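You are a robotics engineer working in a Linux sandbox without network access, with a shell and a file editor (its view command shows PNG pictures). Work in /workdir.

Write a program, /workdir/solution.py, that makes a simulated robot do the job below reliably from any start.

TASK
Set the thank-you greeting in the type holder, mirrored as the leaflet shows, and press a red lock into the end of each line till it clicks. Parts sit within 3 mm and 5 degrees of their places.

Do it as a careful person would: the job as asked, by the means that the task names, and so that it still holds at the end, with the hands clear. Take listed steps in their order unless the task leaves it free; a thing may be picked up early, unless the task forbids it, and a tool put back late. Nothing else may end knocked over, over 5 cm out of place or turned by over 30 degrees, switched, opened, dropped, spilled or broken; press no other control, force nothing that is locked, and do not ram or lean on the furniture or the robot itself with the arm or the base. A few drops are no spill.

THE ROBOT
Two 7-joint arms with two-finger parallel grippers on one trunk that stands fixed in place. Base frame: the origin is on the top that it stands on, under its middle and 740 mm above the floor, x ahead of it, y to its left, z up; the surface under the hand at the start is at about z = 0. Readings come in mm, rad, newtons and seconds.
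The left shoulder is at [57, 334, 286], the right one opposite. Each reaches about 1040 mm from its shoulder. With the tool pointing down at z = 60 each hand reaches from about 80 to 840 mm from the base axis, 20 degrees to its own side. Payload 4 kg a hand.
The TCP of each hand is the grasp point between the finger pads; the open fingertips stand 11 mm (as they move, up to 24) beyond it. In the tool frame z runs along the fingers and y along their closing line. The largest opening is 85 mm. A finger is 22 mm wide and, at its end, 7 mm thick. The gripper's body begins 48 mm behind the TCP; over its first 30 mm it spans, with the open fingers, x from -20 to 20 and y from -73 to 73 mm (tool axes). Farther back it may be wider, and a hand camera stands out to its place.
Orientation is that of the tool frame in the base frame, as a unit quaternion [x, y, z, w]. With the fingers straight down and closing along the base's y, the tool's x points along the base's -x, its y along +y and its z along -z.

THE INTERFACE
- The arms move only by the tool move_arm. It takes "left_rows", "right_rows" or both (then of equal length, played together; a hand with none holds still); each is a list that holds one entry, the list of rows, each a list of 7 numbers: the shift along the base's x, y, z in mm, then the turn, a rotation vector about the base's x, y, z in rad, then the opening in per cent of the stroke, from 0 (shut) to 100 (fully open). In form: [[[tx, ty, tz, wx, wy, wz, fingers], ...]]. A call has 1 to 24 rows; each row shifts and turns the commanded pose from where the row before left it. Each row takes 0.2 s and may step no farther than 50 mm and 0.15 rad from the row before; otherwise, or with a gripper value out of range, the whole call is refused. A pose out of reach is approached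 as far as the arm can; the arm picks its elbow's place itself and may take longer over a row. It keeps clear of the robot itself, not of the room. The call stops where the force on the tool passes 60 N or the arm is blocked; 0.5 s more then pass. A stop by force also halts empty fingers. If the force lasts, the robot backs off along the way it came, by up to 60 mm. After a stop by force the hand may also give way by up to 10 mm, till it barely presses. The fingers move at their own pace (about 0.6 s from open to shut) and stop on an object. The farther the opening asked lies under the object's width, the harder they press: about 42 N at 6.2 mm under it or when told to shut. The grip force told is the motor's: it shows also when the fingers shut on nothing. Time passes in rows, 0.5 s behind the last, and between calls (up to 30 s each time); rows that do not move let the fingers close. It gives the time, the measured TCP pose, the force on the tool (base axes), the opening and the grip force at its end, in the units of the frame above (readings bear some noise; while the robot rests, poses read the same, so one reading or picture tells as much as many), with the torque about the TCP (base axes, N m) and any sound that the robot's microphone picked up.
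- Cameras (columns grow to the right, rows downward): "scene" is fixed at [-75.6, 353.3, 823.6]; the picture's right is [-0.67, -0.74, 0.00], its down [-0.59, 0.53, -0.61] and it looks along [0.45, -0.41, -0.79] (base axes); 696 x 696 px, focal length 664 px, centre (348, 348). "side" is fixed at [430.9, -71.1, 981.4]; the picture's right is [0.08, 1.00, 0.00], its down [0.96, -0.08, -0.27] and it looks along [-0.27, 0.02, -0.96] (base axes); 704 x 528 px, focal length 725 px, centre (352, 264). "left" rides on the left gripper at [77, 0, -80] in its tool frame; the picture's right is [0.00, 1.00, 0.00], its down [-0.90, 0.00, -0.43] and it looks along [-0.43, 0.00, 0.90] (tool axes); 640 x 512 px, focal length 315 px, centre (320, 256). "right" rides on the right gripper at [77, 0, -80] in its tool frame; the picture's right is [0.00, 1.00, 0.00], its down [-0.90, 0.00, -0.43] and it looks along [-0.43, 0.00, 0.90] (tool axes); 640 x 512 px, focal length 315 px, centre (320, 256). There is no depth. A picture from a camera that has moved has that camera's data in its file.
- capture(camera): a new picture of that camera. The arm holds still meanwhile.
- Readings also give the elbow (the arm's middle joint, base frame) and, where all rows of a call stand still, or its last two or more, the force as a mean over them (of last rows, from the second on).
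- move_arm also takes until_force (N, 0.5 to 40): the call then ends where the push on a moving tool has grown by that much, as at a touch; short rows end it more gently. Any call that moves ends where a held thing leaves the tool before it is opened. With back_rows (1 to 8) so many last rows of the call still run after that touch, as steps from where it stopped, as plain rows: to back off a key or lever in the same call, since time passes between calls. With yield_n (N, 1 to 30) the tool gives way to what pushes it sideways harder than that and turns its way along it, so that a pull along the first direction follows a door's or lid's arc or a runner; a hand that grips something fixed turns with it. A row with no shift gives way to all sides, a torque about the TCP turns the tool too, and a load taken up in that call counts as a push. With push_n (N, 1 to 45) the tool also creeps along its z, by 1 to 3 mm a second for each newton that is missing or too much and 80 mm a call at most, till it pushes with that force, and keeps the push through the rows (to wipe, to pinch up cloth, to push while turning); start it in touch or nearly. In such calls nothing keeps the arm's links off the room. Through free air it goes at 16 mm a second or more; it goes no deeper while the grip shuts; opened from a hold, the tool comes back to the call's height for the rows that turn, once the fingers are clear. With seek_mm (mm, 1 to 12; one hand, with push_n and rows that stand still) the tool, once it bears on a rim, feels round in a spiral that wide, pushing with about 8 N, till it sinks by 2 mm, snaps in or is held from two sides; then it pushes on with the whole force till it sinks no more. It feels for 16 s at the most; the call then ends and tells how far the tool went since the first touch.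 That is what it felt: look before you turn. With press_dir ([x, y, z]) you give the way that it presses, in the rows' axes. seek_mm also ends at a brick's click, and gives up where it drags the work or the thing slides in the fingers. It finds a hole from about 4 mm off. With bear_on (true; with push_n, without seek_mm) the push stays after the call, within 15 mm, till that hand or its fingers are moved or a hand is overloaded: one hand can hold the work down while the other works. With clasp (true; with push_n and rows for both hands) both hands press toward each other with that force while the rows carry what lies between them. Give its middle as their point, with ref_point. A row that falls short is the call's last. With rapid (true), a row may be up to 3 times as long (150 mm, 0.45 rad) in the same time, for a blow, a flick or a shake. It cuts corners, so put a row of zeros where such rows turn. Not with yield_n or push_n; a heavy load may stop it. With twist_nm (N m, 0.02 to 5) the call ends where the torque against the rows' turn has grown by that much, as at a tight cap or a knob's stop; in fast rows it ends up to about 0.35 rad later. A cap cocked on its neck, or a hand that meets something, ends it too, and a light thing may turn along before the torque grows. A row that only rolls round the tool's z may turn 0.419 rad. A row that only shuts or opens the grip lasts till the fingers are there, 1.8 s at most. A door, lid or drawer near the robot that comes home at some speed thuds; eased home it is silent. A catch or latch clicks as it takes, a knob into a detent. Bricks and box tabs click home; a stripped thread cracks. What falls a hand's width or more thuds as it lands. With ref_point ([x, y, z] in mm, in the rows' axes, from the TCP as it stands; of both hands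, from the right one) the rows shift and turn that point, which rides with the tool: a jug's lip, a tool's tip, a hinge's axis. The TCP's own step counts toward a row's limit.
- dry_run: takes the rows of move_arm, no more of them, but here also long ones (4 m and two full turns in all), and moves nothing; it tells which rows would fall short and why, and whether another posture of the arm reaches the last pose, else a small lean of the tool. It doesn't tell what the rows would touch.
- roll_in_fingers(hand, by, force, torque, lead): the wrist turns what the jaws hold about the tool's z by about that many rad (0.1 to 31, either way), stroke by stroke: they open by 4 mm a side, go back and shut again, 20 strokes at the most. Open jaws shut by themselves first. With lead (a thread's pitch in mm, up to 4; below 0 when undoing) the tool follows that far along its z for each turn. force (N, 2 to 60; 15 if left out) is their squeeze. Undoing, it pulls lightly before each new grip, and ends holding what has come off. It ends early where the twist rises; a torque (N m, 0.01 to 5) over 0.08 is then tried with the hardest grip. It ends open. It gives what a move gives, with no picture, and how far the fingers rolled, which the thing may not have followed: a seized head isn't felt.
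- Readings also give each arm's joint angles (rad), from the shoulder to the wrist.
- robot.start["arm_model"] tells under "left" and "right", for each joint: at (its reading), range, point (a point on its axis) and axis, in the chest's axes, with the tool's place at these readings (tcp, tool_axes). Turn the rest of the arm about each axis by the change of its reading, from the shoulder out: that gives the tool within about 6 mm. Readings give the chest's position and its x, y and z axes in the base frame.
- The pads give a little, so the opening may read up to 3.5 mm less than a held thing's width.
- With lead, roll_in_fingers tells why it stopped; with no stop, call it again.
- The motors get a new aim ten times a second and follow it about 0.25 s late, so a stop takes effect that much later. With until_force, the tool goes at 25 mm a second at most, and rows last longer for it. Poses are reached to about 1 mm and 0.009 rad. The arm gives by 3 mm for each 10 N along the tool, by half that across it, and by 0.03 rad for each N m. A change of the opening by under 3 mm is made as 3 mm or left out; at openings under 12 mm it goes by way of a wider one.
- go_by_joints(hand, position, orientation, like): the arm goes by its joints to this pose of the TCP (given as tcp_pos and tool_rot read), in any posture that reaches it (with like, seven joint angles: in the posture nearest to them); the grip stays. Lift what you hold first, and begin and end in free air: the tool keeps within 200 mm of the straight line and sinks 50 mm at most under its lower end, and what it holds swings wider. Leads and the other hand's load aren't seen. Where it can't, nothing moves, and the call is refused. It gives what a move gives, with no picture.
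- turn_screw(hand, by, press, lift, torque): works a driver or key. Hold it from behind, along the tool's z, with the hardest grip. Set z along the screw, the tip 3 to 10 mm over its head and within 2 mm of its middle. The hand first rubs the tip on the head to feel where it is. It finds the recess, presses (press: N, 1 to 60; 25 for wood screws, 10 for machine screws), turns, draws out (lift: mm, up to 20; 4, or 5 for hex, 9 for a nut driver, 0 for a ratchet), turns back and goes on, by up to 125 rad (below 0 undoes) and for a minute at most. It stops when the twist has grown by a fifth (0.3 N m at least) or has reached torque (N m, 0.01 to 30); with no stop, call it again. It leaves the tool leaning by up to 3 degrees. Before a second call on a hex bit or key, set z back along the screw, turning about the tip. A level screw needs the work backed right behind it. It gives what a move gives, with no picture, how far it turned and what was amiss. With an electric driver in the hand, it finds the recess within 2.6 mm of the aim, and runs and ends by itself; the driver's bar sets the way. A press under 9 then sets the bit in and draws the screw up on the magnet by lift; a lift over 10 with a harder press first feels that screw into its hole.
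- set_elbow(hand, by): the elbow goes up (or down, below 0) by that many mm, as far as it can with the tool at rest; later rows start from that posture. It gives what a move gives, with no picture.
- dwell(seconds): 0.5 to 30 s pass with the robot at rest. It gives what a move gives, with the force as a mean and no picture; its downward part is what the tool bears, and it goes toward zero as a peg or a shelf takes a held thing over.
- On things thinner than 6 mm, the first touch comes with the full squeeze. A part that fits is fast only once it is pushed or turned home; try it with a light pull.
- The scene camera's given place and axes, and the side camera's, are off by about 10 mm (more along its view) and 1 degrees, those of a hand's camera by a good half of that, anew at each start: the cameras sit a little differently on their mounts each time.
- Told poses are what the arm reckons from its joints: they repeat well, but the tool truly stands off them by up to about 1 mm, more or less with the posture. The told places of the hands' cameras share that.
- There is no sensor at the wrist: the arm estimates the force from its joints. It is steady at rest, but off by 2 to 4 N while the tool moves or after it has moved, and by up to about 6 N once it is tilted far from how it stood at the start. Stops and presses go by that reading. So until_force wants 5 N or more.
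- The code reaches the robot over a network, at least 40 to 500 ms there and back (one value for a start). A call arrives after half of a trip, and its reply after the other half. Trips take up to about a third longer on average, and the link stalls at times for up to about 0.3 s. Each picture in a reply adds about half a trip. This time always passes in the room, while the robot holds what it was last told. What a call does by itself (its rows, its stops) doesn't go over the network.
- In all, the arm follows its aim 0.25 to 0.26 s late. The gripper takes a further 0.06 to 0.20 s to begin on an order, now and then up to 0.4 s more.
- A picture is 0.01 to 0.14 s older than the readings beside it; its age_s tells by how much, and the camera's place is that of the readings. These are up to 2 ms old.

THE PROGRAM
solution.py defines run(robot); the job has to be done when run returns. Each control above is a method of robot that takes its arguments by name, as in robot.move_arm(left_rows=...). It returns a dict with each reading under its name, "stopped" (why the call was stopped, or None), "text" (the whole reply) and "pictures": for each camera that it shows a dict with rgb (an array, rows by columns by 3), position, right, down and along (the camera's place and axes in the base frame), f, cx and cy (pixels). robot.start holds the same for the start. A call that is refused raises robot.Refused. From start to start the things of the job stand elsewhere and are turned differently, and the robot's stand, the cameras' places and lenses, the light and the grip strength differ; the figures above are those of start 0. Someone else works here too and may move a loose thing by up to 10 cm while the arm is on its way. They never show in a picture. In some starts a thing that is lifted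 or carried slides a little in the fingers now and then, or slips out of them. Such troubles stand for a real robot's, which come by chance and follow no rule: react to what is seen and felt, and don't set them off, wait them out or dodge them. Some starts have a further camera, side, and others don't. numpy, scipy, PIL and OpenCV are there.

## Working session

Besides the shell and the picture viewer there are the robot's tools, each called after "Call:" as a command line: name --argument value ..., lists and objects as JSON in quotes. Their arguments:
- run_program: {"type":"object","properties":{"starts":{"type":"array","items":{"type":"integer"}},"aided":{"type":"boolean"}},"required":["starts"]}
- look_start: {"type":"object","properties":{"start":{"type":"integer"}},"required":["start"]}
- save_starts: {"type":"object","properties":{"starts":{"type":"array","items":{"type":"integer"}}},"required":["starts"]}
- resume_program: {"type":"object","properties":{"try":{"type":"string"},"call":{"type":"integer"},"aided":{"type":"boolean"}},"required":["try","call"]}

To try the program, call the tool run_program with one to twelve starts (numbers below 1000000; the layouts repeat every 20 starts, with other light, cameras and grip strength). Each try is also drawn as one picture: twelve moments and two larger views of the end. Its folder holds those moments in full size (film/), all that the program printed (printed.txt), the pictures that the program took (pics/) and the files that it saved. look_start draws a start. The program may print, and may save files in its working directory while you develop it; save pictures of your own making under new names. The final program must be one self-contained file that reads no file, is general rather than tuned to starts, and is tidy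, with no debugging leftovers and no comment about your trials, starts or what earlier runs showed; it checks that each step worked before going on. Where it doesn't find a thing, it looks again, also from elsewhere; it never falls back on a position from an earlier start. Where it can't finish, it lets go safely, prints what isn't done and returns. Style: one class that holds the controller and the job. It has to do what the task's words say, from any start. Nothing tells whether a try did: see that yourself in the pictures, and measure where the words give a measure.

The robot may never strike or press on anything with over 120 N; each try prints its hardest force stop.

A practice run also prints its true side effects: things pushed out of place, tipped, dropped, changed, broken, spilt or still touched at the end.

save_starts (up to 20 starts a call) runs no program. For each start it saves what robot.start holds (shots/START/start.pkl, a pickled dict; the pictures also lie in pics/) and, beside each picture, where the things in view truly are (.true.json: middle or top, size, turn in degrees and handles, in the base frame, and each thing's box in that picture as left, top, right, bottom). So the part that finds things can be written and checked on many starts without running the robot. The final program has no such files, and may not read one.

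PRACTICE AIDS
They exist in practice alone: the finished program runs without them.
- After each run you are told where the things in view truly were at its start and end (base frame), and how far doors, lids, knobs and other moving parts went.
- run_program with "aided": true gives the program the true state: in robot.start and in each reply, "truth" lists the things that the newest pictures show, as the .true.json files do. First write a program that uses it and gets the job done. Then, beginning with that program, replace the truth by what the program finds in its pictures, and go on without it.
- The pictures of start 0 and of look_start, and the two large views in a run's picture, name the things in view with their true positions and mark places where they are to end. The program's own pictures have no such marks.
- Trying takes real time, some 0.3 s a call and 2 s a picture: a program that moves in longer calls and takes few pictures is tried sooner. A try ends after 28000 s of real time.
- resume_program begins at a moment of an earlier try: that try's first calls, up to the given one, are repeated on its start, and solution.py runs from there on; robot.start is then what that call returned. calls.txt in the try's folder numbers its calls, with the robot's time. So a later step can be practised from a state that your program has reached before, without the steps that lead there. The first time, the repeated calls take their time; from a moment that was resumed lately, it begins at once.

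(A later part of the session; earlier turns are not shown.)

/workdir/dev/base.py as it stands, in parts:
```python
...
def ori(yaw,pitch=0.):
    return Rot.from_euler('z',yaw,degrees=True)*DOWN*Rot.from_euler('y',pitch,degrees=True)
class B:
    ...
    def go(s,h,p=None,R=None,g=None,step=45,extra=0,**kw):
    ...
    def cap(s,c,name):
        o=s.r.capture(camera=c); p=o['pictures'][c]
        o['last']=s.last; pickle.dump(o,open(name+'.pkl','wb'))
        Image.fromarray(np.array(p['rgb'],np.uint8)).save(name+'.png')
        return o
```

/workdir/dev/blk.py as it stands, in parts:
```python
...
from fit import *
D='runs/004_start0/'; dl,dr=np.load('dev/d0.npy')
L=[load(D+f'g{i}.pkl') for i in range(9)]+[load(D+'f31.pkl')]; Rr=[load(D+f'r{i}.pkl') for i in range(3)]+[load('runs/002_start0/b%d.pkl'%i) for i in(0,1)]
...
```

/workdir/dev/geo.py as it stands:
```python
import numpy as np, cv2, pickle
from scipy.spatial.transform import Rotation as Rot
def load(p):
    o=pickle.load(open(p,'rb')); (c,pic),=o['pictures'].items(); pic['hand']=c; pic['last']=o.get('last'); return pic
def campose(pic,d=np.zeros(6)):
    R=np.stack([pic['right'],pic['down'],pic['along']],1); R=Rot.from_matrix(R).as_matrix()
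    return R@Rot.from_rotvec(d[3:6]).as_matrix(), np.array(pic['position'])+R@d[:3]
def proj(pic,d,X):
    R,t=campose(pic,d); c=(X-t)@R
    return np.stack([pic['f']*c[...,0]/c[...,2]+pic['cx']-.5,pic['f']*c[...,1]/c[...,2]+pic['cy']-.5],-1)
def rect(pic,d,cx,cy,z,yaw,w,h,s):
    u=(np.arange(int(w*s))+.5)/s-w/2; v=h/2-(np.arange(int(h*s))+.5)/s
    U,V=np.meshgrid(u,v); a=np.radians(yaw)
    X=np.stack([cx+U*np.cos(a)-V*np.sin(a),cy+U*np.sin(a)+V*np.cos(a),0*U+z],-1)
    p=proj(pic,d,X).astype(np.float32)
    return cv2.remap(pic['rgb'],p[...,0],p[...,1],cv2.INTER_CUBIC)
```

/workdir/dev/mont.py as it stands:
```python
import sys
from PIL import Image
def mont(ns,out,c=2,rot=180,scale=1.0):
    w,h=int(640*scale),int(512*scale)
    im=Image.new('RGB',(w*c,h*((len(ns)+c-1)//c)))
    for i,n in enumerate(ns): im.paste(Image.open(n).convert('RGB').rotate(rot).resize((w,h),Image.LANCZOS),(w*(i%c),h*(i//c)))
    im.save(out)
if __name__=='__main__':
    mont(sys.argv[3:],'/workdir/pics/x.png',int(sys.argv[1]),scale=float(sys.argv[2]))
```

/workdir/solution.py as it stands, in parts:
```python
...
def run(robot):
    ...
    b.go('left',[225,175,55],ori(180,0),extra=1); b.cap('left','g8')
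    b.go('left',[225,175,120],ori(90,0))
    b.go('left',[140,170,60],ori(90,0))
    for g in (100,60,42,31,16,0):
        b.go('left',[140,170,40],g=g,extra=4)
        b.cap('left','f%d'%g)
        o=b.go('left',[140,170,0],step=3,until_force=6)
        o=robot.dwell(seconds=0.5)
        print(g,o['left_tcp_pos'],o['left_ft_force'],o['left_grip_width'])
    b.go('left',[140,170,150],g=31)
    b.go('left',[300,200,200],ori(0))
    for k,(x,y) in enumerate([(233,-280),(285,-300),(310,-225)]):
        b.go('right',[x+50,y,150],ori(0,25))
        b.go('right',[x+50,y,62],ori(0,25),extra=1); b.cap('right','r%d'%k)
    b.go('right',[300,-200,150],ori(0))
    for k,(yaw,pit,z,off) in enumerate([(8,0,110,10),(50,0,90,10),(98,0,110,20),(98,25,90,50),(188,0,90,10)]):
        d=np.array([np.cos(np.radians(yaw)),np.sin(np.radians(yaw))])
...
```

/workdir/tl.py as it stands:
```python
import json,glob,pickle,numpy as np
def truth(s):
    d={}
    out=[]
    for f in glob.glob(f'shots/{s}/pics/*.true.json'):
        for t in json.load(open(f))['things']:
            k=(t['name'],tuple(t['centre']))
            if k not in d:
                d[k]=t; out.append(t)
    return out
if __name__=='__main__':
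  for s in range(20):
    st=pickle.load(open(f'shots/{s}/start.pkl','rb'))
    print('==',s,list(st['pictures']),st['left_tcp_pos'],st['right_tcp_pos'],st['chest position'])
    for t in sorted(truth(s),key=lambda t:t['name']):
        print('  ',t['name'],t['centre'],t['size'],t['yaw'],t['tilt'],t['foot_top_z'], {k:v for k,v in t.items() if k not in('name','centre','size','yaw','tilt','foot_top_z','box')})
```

View /workdir/pics/x.png

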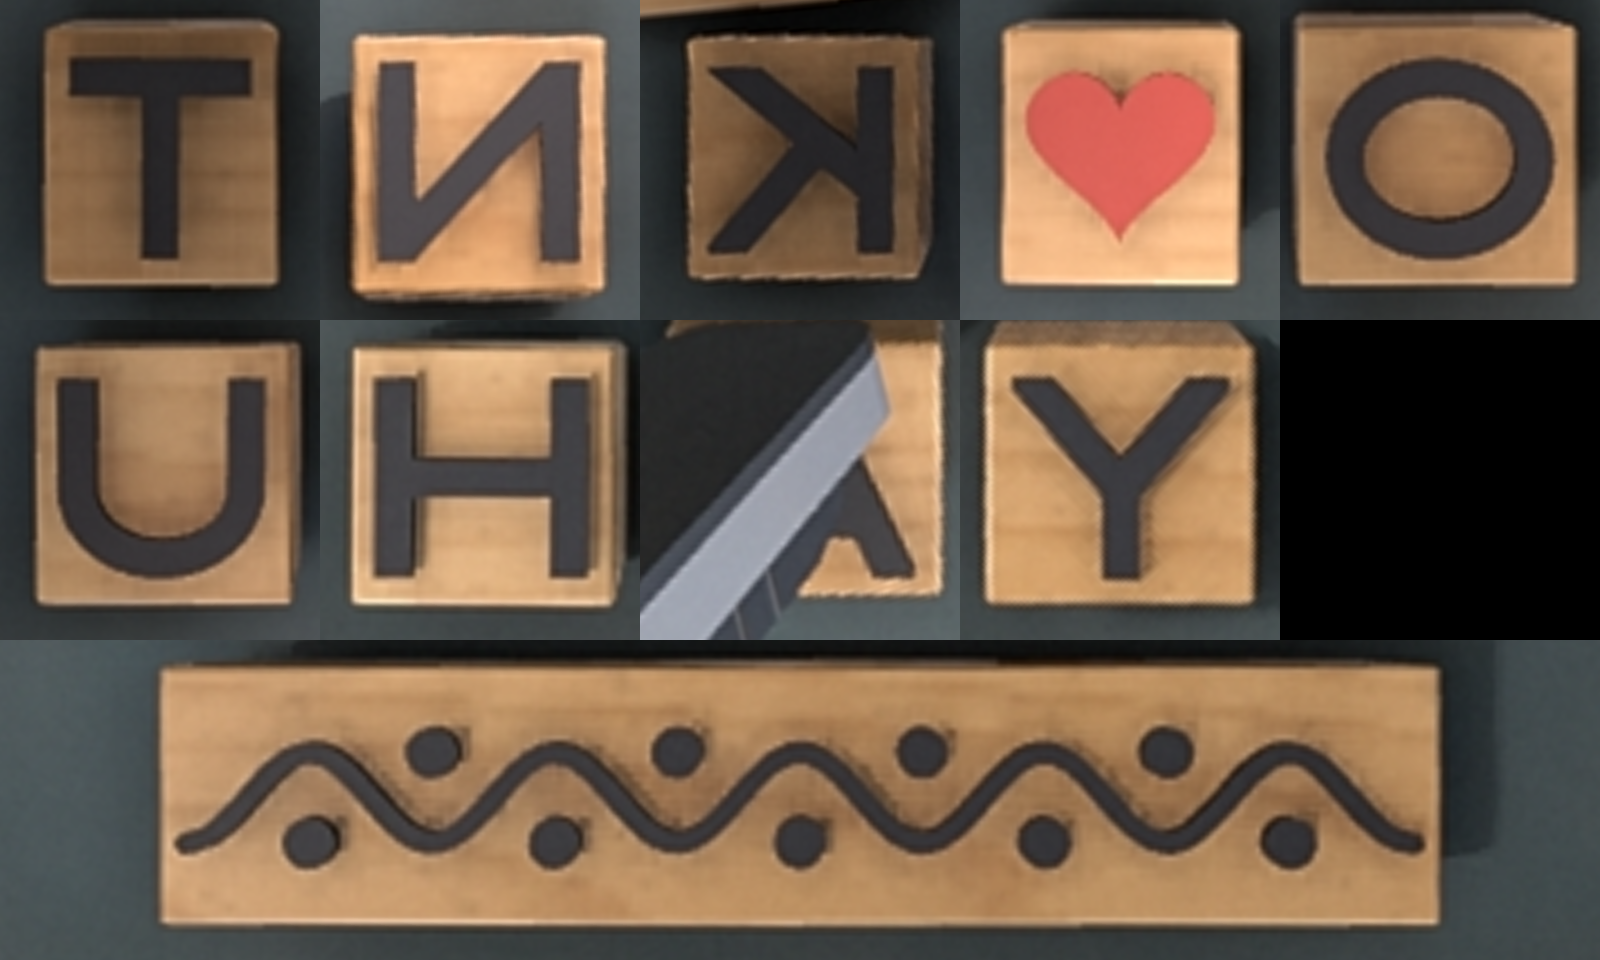

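View /workdir/pics/y.png

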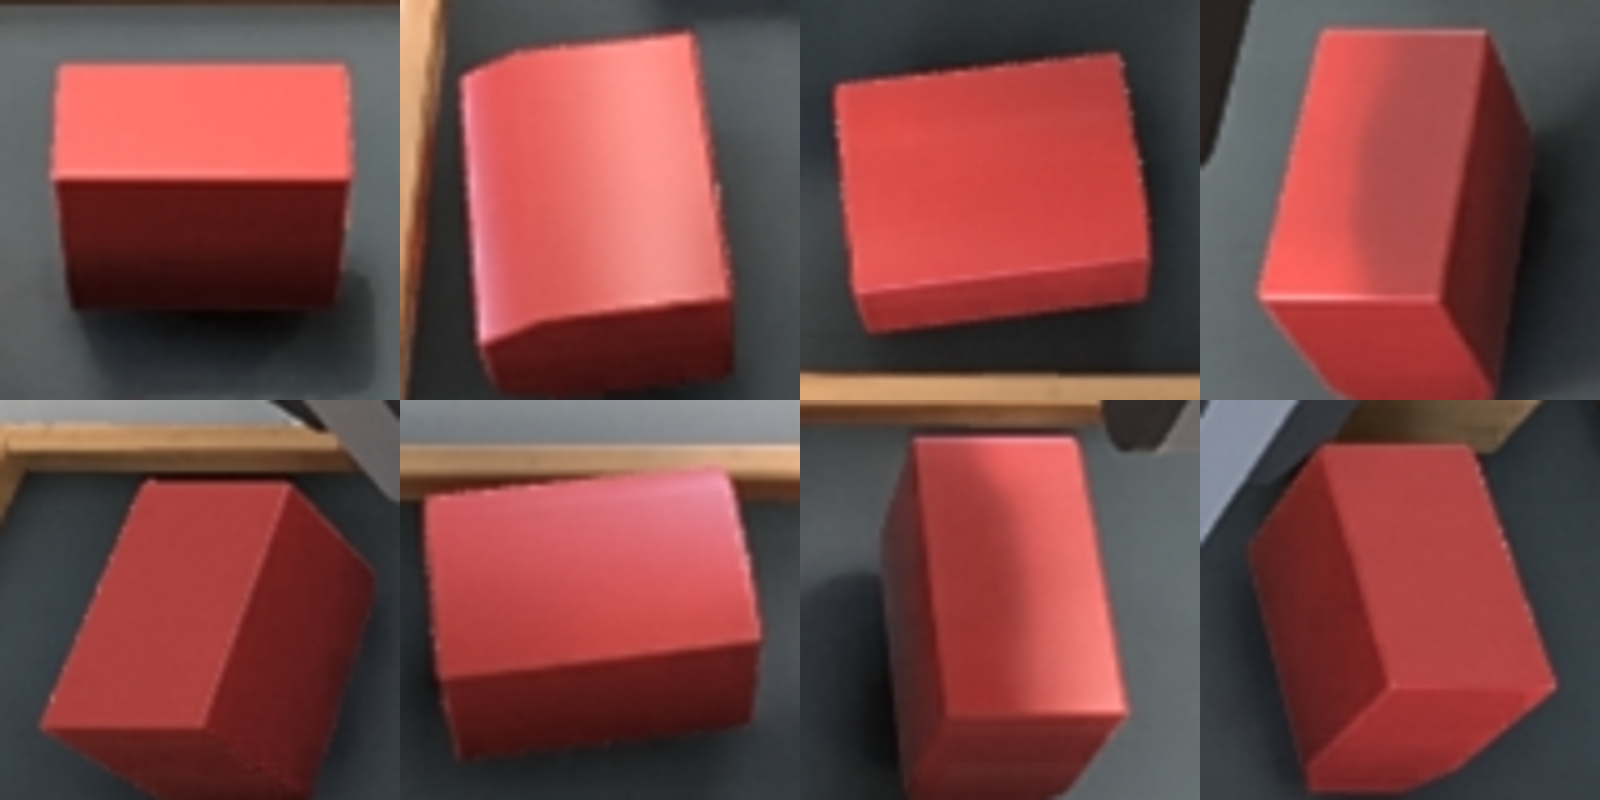

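```bash
cd /workdir; cat > dev/fing.py <<'E'
import sys; sys.path.insert(0,'dev')
from fit import *
D='runs/004_start0/'; dl,dr=np.load('dev/d0.npy')
ims=[]
for n in('f100','f42','f31','f0'):
    p=load(D+n+'.pkl'); l=p['last']; Rt=Rot.from_quat(l['left_tool_rot']).as_matrix(); tt=np.array(l['left_tcp_pos'])
    s=6; y=np.arange(-0,75*s)/s-5; z=np.arange(0,100*s)/s-70
    Y,Z=np.meshgrid(y,z); X=np.stack([0*Y+11,Y,Z],-1)@Rt.T+tt
    u=proj(p,dl,X).astype(np.float32); im=cv2.remap(p['rgb'],u[...,0],u[...,1],cv2.INTER_CUBIC)
    im=(255*(im/255.)**.55).astype(np.uint8)
    for a in range(0,70,10): cv2.line(im,((a+5)*s,0),((a+5)*s,599),(0,255,0),1); cv2.putText(im,str(a),((a+5)*s,595),0,.4,(255,0,0))
    for a in range(-60,30,10): cv2.line(im,(0,(a+70)*s),(449,(a+70)*s),(0,255,0),1); cv2.putText(im,str(a),(0,(a+70)*s),0,.4,(255,0,0))
    ims.append(im); print(n,l['left_grip_width'])
    R,t=campose(p); print(((t-tt)@Rt).round(2),(Rt.T@R).round(4))
Image.fromarray(np.hstack(ims)).save('pics/x.png')
E
python3 dev/fing.py | head -8; python3 - <<'E'
from tl import *
for s in range(20):
    T=truth(s); o=[]
    for t in T:
        if 'holder' in t['name']: continue
        c=np.array(t['centre'][:2]); dl=np.hypot(*(c-[57,334])); dr=np.hypot(*(c-[57,-334]))
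        if not(240<dl<700 or 240<dr<700): o.append((t['name'],c.tolist(),t['yaw'],t['tilt'],round(dl),round(dr)))
    # least gap
    P=[t for t in T if 'holder' not in t['name'] and 'border' not in t['name']]
    g=min(np.hypot(*(np.array(a['centre'][:2])-b['centre'][:2])) for i,a in enumerate(P) for b in P[:i])
    print(s,round(g),o)
E
```

```text
f100 85.1
[ 76.88   0.53 -80.71] [[ 7.000e-04 -9.032e-01 -4.293e-01]
 [ 1.000e+00  1.000e-04  1.500e-03]
 [-1.400e-03 -4.293e-01  9.032e-01]]
f42 36.3
[ 76.52   1.33 -80.54] [[-1.200e-03 -9.024e-01 -4.309e-01]
 [ 1.000e+00 -1.000e-03 -7.000e-04]
 [ 2.000e-04 -4.309e-01  9.024e-01]]
0 43 []
1 50 [('line lock', [291.0, 329.0], -89.0, 90, 234, 703)]
2 40 []
3 45 [('heart type block', [230.0, -393.0], 174.0, 0, 747, 183)]
4 41 []
5 45 []
6 46 [('letter y block', [255.0, -357.0], 6.0, 0, 719, 199)]
7 43 [('letter h block', [234.0, -349.0], 65.0, 0, 706, 178), ('letter a block', [278.0, -390.0], -96.0, 0, 757, 228)]
8 52 []
9 48 [('heart type block', [231.0, -349.0], 52.0, 0, 705, 175)]
10 45 []
11 48 []
12 44 [('letter a block', [285.0, -328.0], -83.0, 0, 700, 228), ('heart type block', [221.0, -356.0], 7.0, 0, 709, 165)]
13 42 [('line lock', [224.0, 360.0], -108.0, 90, 169, 714)]
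14 35 []
15 35 []
16 40 []
17 41 []
18 41 []
19 47 []
```

View /workdir/pics/x.png

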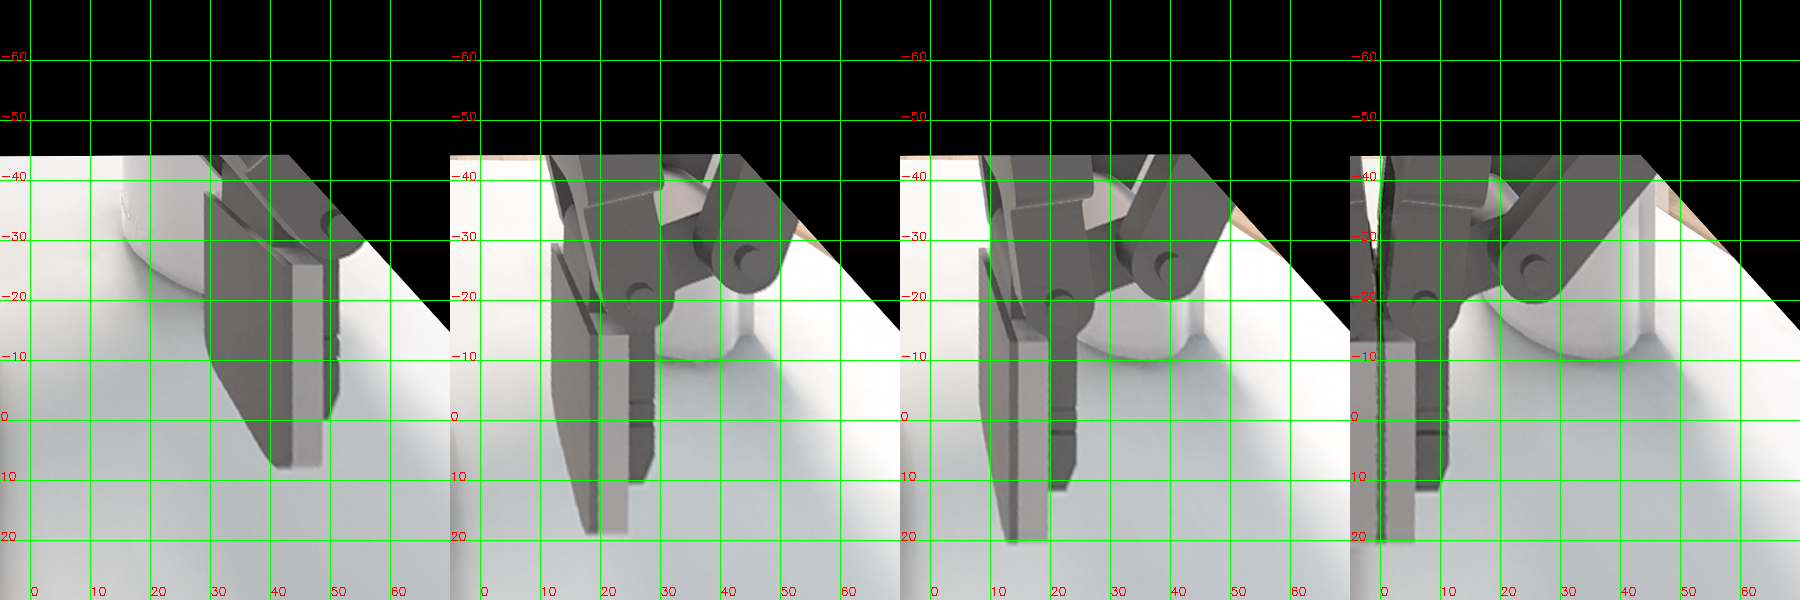

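```bash
cd /workdir; python3 - <<'E'
import sys,glob; sys.path.insert(0,'dev')
from geo import *
np.set_printoptions(suppress=True,linewidth=200)
for n in 'h0 h1 h2 h3 h4 h5 h6 h7 h8 h9 h10 g0 g1 g6 g8 f31 f0 r0 r1 r2 i0 i1 i2 i3 i4 s0'.split():
    p=load('runs/004_start0/'+n+'.pkl'); l=p['last'];h=p['hand']; Rt=Rot.from_quat(l[h+'_tool_rot']).as_matrix(); tt=np.array(l[h+'_tcp_pos'])
    R,t=campose(p); print(n,((t-tt)@Rt).round(2),Rot.from_matrix(Rt.T@R).as_euler('zyx',degrees=True).round(2))
for s in range(0,20,2):
    l=pickle.load(open(f'shots/{s}/start.pkl','rb'))
    o=[]
    for h in('left','right'):
        p=l['pictures'][h]; Rt=Rot.from_quat(l[h+'_tool_rot']).as_matrix(); tt=np.array(l[h+'_tcp_pos']);R,t=campose(p); o+=[((t-tt)@Rt).round(2),p['f'],p['rgb'].shape]
    print(s,*o)
E
python3 dev/mont.py 5 0.5 $(for s in 1 2 3 4 5 6 8 9 11 13 15 16 17 18 19; do echo shots/$s/pics/000_right.png; done)
```

```text
h0 [ 76.7    1.48 -81.01] [ 90.11 -25.41  -0.01]
h1 [ 76.46   0.96 -80.72] [ 90.02 -25.37   0.03]
h2 [ 76.59   0.74 -80.65] [ 89.97 -25.45  -0.11]
h3 [ 77.     1.06 -80.68] [ 90.07 -25.46   0.06]
h4 [ 76.87   0.95 -80.59] [ 90.03 -25.52  -0.06]
h5 [ 76.83   1.31 -80.88] [ 89.98 -25.51   0.03]
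h6 [ 76.41   0.57 -80.88] [ 90.   -25.5   -0.04]
h7 [ 77.13   0.97 -80.65] [ 89.99 -25.58  -0.02]
h8 [ 76.86   1.25 -80.86] [ 90.03 -25.5    0.06]
h9 [ 76.51   0.96 -80.5 ] [ 90.05 -25.56   0.06]
h10 [ 76.73   1.02 -80.5 ] [ 89.92 -25.54  -0.09]
g0 [ 77.     0.41 -80.82] [ 90.02 -25.47  -0.1 ]
g1 [ 76.58   1.17 -80.86] [ 89.99 -25.38   0.1 ]
g6 [ 76.22   0.93 -80.79] [ 90.04 -25.35   0.03]
g8 [ 77.04   1.06 -80.75] [ 90.03 -25.53   0.04]
f31 [ 76.82   1.13 -80.65] [ 90.08 -25.5    0.05]
f0 [ 76.62   1.11 -80.55] [ 89.91 -25.5   -0.03]
r0 [ 76.41   0.28 -78.85] [ 89.92 -25.54  -0.  ]
r1 [ 76.47   0.5  -78.27] [ 90.06 -25.53   0.04]
r2 [ 76.28  -0.21 -78.8 ] [ 89.95 -25.47  -0.06]
i0 [ 76.22  -0.15 -78.44] [ 89.87 -25.42  -0.15]
i1 [ 76.31   0.23 -78.96] [ 89.93 -25.51  -0.04]
i2 [ 76.36   0.27 -78.52] [ 90.07 -25.48   0.01]
i3 [ 76.36   0.21 -78.39] [ 89.98 -25.52  -0.13]
i4 [ 75.9    0.03 -79.32] [ 89.93 -25.44  -0.06]
s0 [ 76.38   0.12 -79.1 ] [ 89.95 -25.41  -0.14]
0 [ 76.9   0.9 -80.7] 315.3 (512, 640, 3) [ 76.24   0.35 -78.65] 315.3 (512, 640, 3)
2 [ 76.7   0.6 -80.7] 315.3 (512, 640, 3) [ 73.65   0.2  -73.65] 315.3 (512, 640, 3)
4 [ 76.76   0.46 -80.45] 315.3 (512, 640, 3) [ 76.34   0.06 -78.55] 315.3 (512, 640, 3)
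6 [ 76.54   0.8  -81.15] 315.3 (512, 640, 3) [ 76.4    0.25 -78.7 ] 315.3 (512, 640, 3)
8 [ 76.9    0.99 -80.7 ] 315.3 (512, 640, 3) [ 76.1   0.4 -78.6] 315.3 (512, 640, 3)
10 [ 76.9    0.75 -80.8 ] 315.3 (512, 640, 3) [ 76.34   0.46 -78.65] 315.3 (512, 640, 3)
12 [ 76.64   0.54 -80.65] 315.3 (512, 640, 3) [ 76.6  -0.2 -78.6] 315.3 (512, 640, 3)
14 [ 76.54   0.75 -80.75] 315.3 (512, 640, 3) [ 76.24   0.4  -78.45] 315.3 (512, 640, 3)
16 [ 76.64   0.8  -81.05] 315.3 (512, 640, 3) [ 76.4  -0.1 -78.7] 315.3 (512, 640, 3)
18 [ 76.7    0.65 -80.8 ] 315.3 (512, 640, 3) [ 76.24   0.2  -78.85] 315.3 (512, 640, 3)
```

View /workdir/pics/x.png

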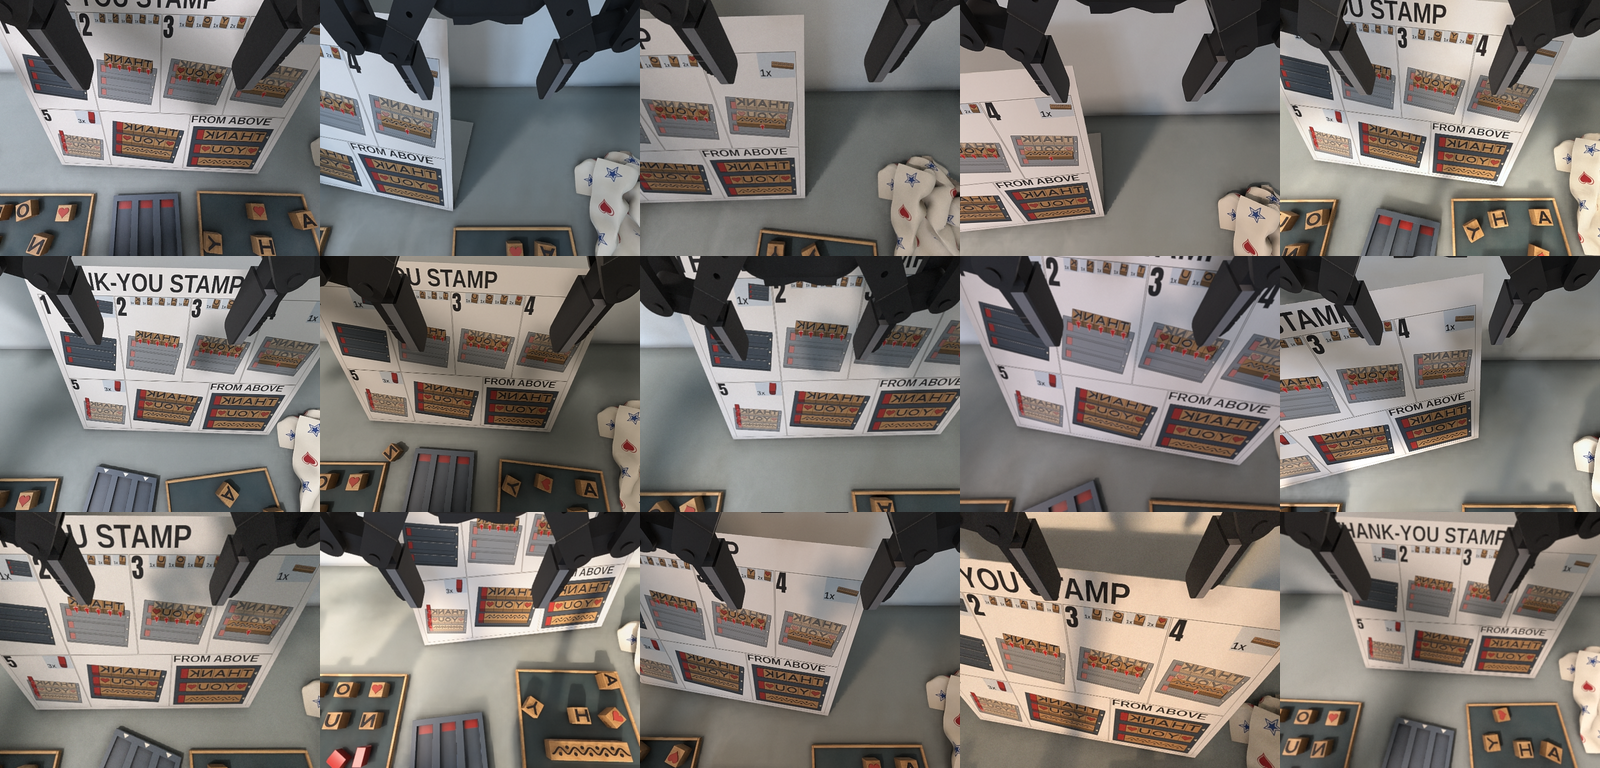

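```bash
cd /workdir; cat dev/base.py > solution.py; cat >> solution.py <<'E'
def run(robot):
    b=B(robot)
    def show(tag,o,h='left'):
        print(tag,o[h+'_tcp_pos'],'F',o[h+'_ft_force'],o.get(h+'_mean force'),'w',o[h+'_grip_width'],o[h+'_finger_force'],o['stopped'],[k+': '+str(o[k]) for k in o if not k.startswith(('left_','right_','chest','time','text','stopped','truth','pictures','left joints'))])
    b.go('right',[300,-380,480],ori(0))
    b.go('left',[390,230,120],ori(90))
    for g in (100,42,31,0):
        b.go('left',[390,280,40],g=g,extra=3)
        o=b.go('left',[390,280,0],step=4,until_force=8); show(f'touch {g}',o)
        show('  dwell',robot.dwell(seconds=0.5))
    b.go('left',[390,280,90],g=50)
    b.go('left',[230,92,90],ori(89))
    for d in ([.5,0,0],[.5,0,0],[-.5,0,0],[0,.5,0],[0,-1,0],[0,.5,0],[-.5,0,0]):
        o=b.go('left',b.pos['left']+d); print(b.pos['left'],o['left_tcp_pos'])
    # standing lock at 230,92 yaw -91; fingers offset toward lock -x
    b.go('left',[230,92+5,26-8+23.3],step=10,until_force=10); o=b.go('left',g=0); show('grip',o)
    o=b.go('left',[230,97,85]); show('lift',o); b.cap('left','k0')
    a=np.radians(-82.0); ex=np.array([np.cos(a),np.sin(a)]); ey=np.array([-ex[1],ex[0]]); c=np.array([260.1,-66.4])
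    p=c-70*ex
    o=b.go('left',[*p,65],ori(98)); show('hover',o); b.cap('left','k1')
    o=b.go('left',[*p,34],step=3,until_force=8); show('down',o); b.cap('left','k2')
    for i in range(12):
        o=b.go('left',b.pos['left']-[0,0,1.5],extra=2); show('push',o)
        if o['stopped'] or o['left_ft_force'][2]>42: break
    b.cap('left','k3')
    o=b.go('left',b.pos['left']+[0,0,6],g=38,extra=2); show('open',o)
    b.go('left',[*p,90]); b.cap('left','k4')
    # push the holder sideways with shut fingers in the outer channel
    q=c+41*ey+50*ex
    b.go('left',[*q,60],g=0,extra=3); b.go('left',[*q,32.5],step=5,until_force=8)
    for i in range(10):
        o=b.go('left',b.pos['left']+[*(2*ex),0],extra=2); show('slide',o)
        if o['stopped']: break
    b.go('left',b.pos['left']-[*(6*ex),0]); b.go('left',[*q,120]); b.cap('left','k5')
E
```

```text
(no output)
```

Call:
run_program --starts '[0]' --aided true

```text
start 0: the program ran to its end; ended at 90 s after 62 calls; force stops 0; side effects: none; picture: runs/005_start0/film.png
truly, at the start (base frame, mm): type holder middle [260.0, -67.0, 7.0], turned -82.0 degrees; letter t block middle [283.0, 215.0, 18.0], turned -91.0 degrees; letter h block middle [285.0, -280.0, 18.0], turned -90.0 degrees; letter a block middle [336.0, -232.0, 18.0], turned 166.0 degrees; letter n block middle [272.0, 79.0, 18.0], turned 87.0 degrees; letter k block middle [346.0, 194.0, 18.0], turned -96.0 degrees; heart type block middle [334.0, 91.0, 18.0], turned -91.0 degrees; letter y block middle [283.0, -328.0, 18.0], turned -44.0 degrees; letter o block middle [334.0, 153.0, 18.0], turned -91.0 degrees; letter u block middle [282.0, 154.0, 18.0], turned -91.0 degrees; heart type block middle [281.0, -218.0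, 18.0], turned 164.0 degrees; wavy border stamp middle [233.0, -280.0, 18.0], turned -90.0 degrees; line lock middle [231.0, 216.0, 16.0], turned -91.0 degrees; line lock middle [218.0, 175.0, 13.0], turned -172.0 degrees; line lock middle [230.0, 92.0, 16.0], turned -91.0 degrees; type holder leaflet middle [528.0, -64.0, 133.0], turned -89.0 degrees
truly, at the end (base frame, mm): type holder middle [261.0, -71.0, 7.0], turned -83.0 degrees; letter t block middle [283.0, 215.0, 18.0], turned -91.0 degrees; letter h block middle [285.0, -280.0, 18.0], turned -90.0 degrees; letter a block middle [336.0, -232.0, 18.0], turned 166.0 degrees; letter n block middle [270.0, 79.0, 18.0], turned 87.0 degrees; letter k block middle [346.0, 194.0, 18.0], turned -96.0 degrees; heart type block middle [334.0, 91.0, 18.0], turned -91.0 degrees; letter y block middle [283.0, -328.0, 18.0], turned -44.0 degrees; letter o block middle [334.0, 153.0, 18.0], turned -91.0 degrees; letter u block middle [282.0, 153.0, 18.0], turned -91.0 degrees; heart type block middle [281.0, -218.0, 18.0], turned 164.0 degrees; wavy border stamp middle [233.0, -280.0, 18.0], turned -90.0 degrees; line lock middle [231.0, 216.0, 16.0], turned -91.0 degrees; line lock middle [218.0, 175.0, 13.0], turned -172.0 degrees; line lock middle [253.0, -6.0, 16.0], turned -83.0 degrees; second type board middle [285.0, -280.0, 5.0], turned -90.0 degrees
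6.4, 85.4] F [-1.2, -0.1, -1.2] None w 25.9 41.9 None []
hover [250.7, 1.7, 64.8] F [-0.8, -0.6, -0.1] None w 25.9 41.6 None []
STOP stopped in row 8 (left hand): the force on the tool changed by as much as was asked; the commanded pose now lies on the row's line, as far along as the tool got
down [250.5, 2.5, 47.9] F [-0.3, -0.5, 1.0] None w 25.9 41.5 stopped in row 8 (left hand): the force on the tool changed by as much as was asked; the commanded pose now lies on the row's line, as far along as the tool got []
push [250.6, 2.4, 47.9] F [-0.5, 0.0, 2.5] [-0.35, -0.13, 2.7] w 25.9 41.2 None []
push [250.6, 2.3, 47.8] F [-1.1, 0.8, 7.6] [-0.98, 0.96, 7.74] w 25.9 41.7 None []
push [250.5, 2.3, 47.8] F [-1.4, 1.5, 10.1] [-1.28, 1.51, 10.05] w 25.9 41.8 None []
push [250.5, 2.2, 47.7] F [-1.7, 2.5, 15.1] [-1.8, 2.59, 14.96] w 25.9 41.5 None []
push [250.5, 2.2, 47.7] F [-2.1, 3.4, 17.3] [-2.09, 3.08, 17.49] w 25.9 41.6 None []
push [250.1, 2.7, 46.6] F [-2.8, 4.5, 20.2] [-2.62, 4.32, 21.0] w 25.9 42.1 None ['heard: snap']
push [250.1, 2.7, 46.6] F [-3.6, 4.9, 23.0] [-3.69, 5.15, 22.98] w 25.9 41.6 None []
push [250.1, 2.7, 46.6] F [-4.1, 6.1, 27.8] [-4.24, 6.18, 27.86] w 25.9 42.2 None []
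push [250.1, 2.7, 46.6] F [-4.6, 6.7, 30.2] [-4.57, 6.62, 30.37] w 25.9 41.6 None []
push [250.2, 2.2, 45.5] F [-4.7, 6.7, 31.9] [-4.88, 6.76, 31.95] w 25.9 41.7 None []
push [250.3, 2.3, 44.9] F [-4.3, 5.7, 32.0] [-4.4, 5.82, 32.3] w 25.9 41.9 None []
push [250.4, 1.9, 43.2] F [-4.8, 5.3, 32.4] [-4.81, 5.14, 32.45] w 25.9 41.4 None []
open [250.7, 2.8, 36.4] F [-0.7, -0.2, -0.1] [-0.63, -0.57, 0.96] w 32.9 0.0 None []
slide [308.4, -112.3, 32.2] F [-0.8, -0.4, 1.2] [-0.77, -0.27, 1.3] w 0.0 33.6 None []
slide [308.9, -114.4, 32.4] F [-1.3, -1.2, 1.7] [-1.32, -1.25, 1.63] w 0.0 34.2 None []
slide [308.7, -116.0, 32.5] F [-2.3, -2.1, 2.0] [-2.03, -1.87, 2.08] w 0.0 34.5 None []
slide [309.3, -118.2, 32.3] F [-1.1, -1.4, 2.0] [-1.08, -1.29, 2.05] w 0.0 34.1 None []
slide [309.5, -120.3, 32.6] F [-1.2, -0.8, 0.7] [-1.19, -0.95, 0.92] w 0.0 33.8 None []
slide [309.6, -121.7, 32.8] F [-1.1, -0.7, 0.8] [-0.92, -0.55, 0.86] w 0.0 33.5 None []
slide [309.6, -121.8, 32.9] F [-1.9, 4.0, 3.1] [-1.88, 4.04, 2.91] w 0.0 33.3 None []
slide [309.7, -121.9, 32.9] F [-3.3, 7.6, 4.7] [-3.07, 7.21, 4.47] w 0.0 33.5 None []
slide [310.1, -124.1, 32.2] F [-2.2, 5.3, 2.5] [-2.28, 5.42, 2.77] w 0.0 34.1 None []
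slide [310.7, -126.1, 31.8] F [-2.0, 5.6, 3.5] [-2.22, 5.45, 3.16] w 0.0 33.7 None []
```

```bash
cd /workdir; D=$(ls -d runs/* | tail -1); cat $D/printed.txt; cd $D; python3 ../../dev/mont.py 3 0.8 k0.png k1.png k2.png k3.png k4.png k5.png
```

```text
STOP stopped in row 9 (left hand): the force on the tool changed by as much as was asked; the commanded pose now lies on the row's line, as far along as the tool got
touch 100 [389.8, 280.7, 11.0] F [-0.2, -0.9, 0.2] None w 85.1 0.1 stopped in row 9 (left hand): the force on the tool changed by as much as was asked; the commanded pose now lies on the row's line, as far along as the tool got []
  dwell [390.0, 280.7, 11.0] F [-0.4, -1.2, 0.0] [-0.26, -0.96, 0.14] w 85.1 0.1 None []
STOP stopped in row 6 (left hand): the force on the tool changed by as much as was asked; the commanded pose now lies on the row's line, as far along as the tool got
touch 42 [390.2, 279.8, 22.9] F [-1.7, -1.8, 0.9] None w 35.5 0.6 stopped in row 6 (left hand): the force on the tool changed by as much as was asked; the commanded pose now lies on the row's line, as far along as the tool got []
  dwell [390.4, 279.8, 23.0] F [-1.8, -1.6, 0.2] [-1.8, -1.65, 0.32] w 35.5 0.2 None []
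STOP stopped in row 6 (left hand): the force on the tool changed by as much as was asked; the commanded pose now lies on the row's line, as far along as the tool got
touch 31 [389.8, 280.2, 23.6] F [0.5, -0.8, 1.6] None w 26.6 0.6 stopped in row 6 (left hand): the force on the tool changed by as much as was asked; the commanded pose now lies on the row's line, as far along as the tool got []
  dwell [390.0, 280.2, 23.6] F [0.6, -0.6, 0.9] [0.54, -0.58, 1.16] w 26.6 0.7 None []
STOP stopped in row 6 (left hand): the force on the tool changed by as much as was asked; the commanded pose now lies on the row's line, as far along as the tool got
touch 0 [389.6, 280.2, 23.9] F [-1.3, 2.0, 1.1] None w 0.0 33.2 stopped in row 6 (left hand): the force on the tool changed by as much as was asked; the commanded pose now lies on the row's line, as far along as the tool got []
  dwell [389.9, 280.1, 23.9] F [-1.0, 1.6, 0.6] [-1.09, 1.52, 0.59] w 0.0 34.1 None []
[230.5  92.   90. ] [230.7, 92.2, 89.5]
[231.  92.  90.] [231.6, 91.6, 89.6]
[230.5  92.   90. ] [231.5, 91.6, 89.6]
[230.5  92.5  90. ] [230.7, 92.3, 89.9]
[230.5  91.5  90. ] [231.4, 91.6, 89.8]
[230.5  92.   90. ] [231.3, 91.6, 89.8]
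[230.  92.  90.] [230.4, 92.3, 89.5]
STOP stopped in row 5 (left hand): the force on the tool changed by as much as was asked; the commanded pose now lies on the row's line, as far along as the tool got
grip [231.1, 96.6, 46.7] F [-2.2, 0.2, 6.9] [-2.05, 0.23, 6.07] w 25.9 42.2 None []
lift [230.5, 96.4, 85.4] F [-1.2, -0.1, -1.2] None w 25.9 41.9 None []
hover [250.7, 1.7, 64.8] F [-0.8, -0.6, -0.1] None w 25.9 41.6 None []
STOP stopped in row 8 (left hand): the force on the tool changed by as much as was asked; the commanded pose now lies on the row's line, as far along as the tool got
down [250.5, 2.5, 47.9] F [-0.3, -0.5, 1.0] None w 25.9 41.5 stopped in row 8 (left hand): the force on the tool changed by as much as was asked; the commanded pose now lies on the row's line, as far along as the tool got []
push [250.6, 2.4, 47.9] F [-0.5, 0.0, 2.5] [-0.35, -0.13, 2.7] w 25.9 41.2 None []
push [250.6, 2.3, 47.8] F [-1.1, 0.8, 7.6] [-0.98, 0.96, 7.74] w 25.9 41.7 None []
push [250.5, 2.3, 47.8] F [-1.4, 1.5, 10.1] [-1.28, 1.51, 10.05] w 25.9 41.8 None []
push [250.5, 2.2, 47.7] F [-1.7, 2.5, 15.1] [-1.8, 2.59, 14.96] w 25.9 41.5 None []
push [250.5, 2.2, 47.7] F [-2.1, 3.4, 17.3] [-2.09, 3.08, 17.49] w 25.9 41.6 None []
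push [250.1, 2.7, 46.6] F [-2.8, 4.5, 20.2] [-2.62, 4.32, 21.0] w 25.9 42.1 None ['heard: snap']
push [250.1, 2.7, 46.6] F [-3.6, 4.9, 23.0] [-3.69, 5.15, 22.98] w 25.9 41.6 None []
push [250.1, 2.7, 46.6] F [-4.1, 6.1, 27.8] [-4.24, 6.18, 27.86] w 25.9 42.2 None []
push [250.1, 2.7, 46.6] F [-4.6, 6.7, 30.2] [-4.57, 6.62, 30.37] w 25.9 41.6 None []
push [250.2, 2.2, 45.5] F [-4.7, 6.7, 31.9] [-4.88, 6.76, 31.95] w 25.9 41.7 None []
push [250.3, 2.3, 44.9] F [-4.3, 5.7, 32.0] [-4.4, 5.82, 32.3] w 25.9 41.9 None []
push [250.4, 1.9, 43.2] F [-4.8, 5.3, 32.4] [-4.81, 5.14, 32.45] w 25.9 41.4 None []
open [250.7, 2.8, 36.4] F [-0.7, -0.2, -0.1] [-0.63, -0.57, 0.96] w 32.9 0.0 None []
slide [308.4, -112.3, 32.2] F [-0.8, -0.4, 1.2] [-0.77, -0.27, 1.3] w 0.0 33.6 None []
slide [308.9, -114.4, 32.4] F [-1.3, -1.2, 1.7] [-1.32, -1.25, 1.63] w 0.0 34.2 None []
slide [308.7, -116.0, 32.5] F [-2.3, -2.1, 2.0] [-2.03, -1.87, 2.08] w 0.0 34.5 None []
slide [309.3, -118.2, 32.3] F [-1.1, -1.4, 2.0] [-1.08, -1.29, 2.05] w 0.0 34.1 None []
slide [309.5, -120.3, 32.6] F [-1.2, -0.8, 0.7] [-1.19, -0.95, 0.92] w 0.0 33.8 None []
slide [309.6, -121.7, 32.8] F [-1.1, -0.7, 0.8] [-0.92, -0.55, 0.86] w 0.0 33.5 None []
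slide [309.6, -121.8, 32.9] F [-1.9, 4.0, 3.1] [-1.88, 4.04, 2.91] w 0.0 33.3 None []
slide [309.7, -121.9, 32.9] F [-3.3, 7.6, 4.7] [-3.07, 7.21, 4.47] w 0.0 33.5 None []
slide [310.1, -124.1, 32.2] F [-2.2, 5.3, 2.5] [-2.28, 5.42, 2.77] w 0.0 34.1 None []
slide [310.7, -126.1, 31.8] F [-2.0, 5.6, 3.5] [-2.22, 5.45, 3.16] w 0.0 33.7 None []
```

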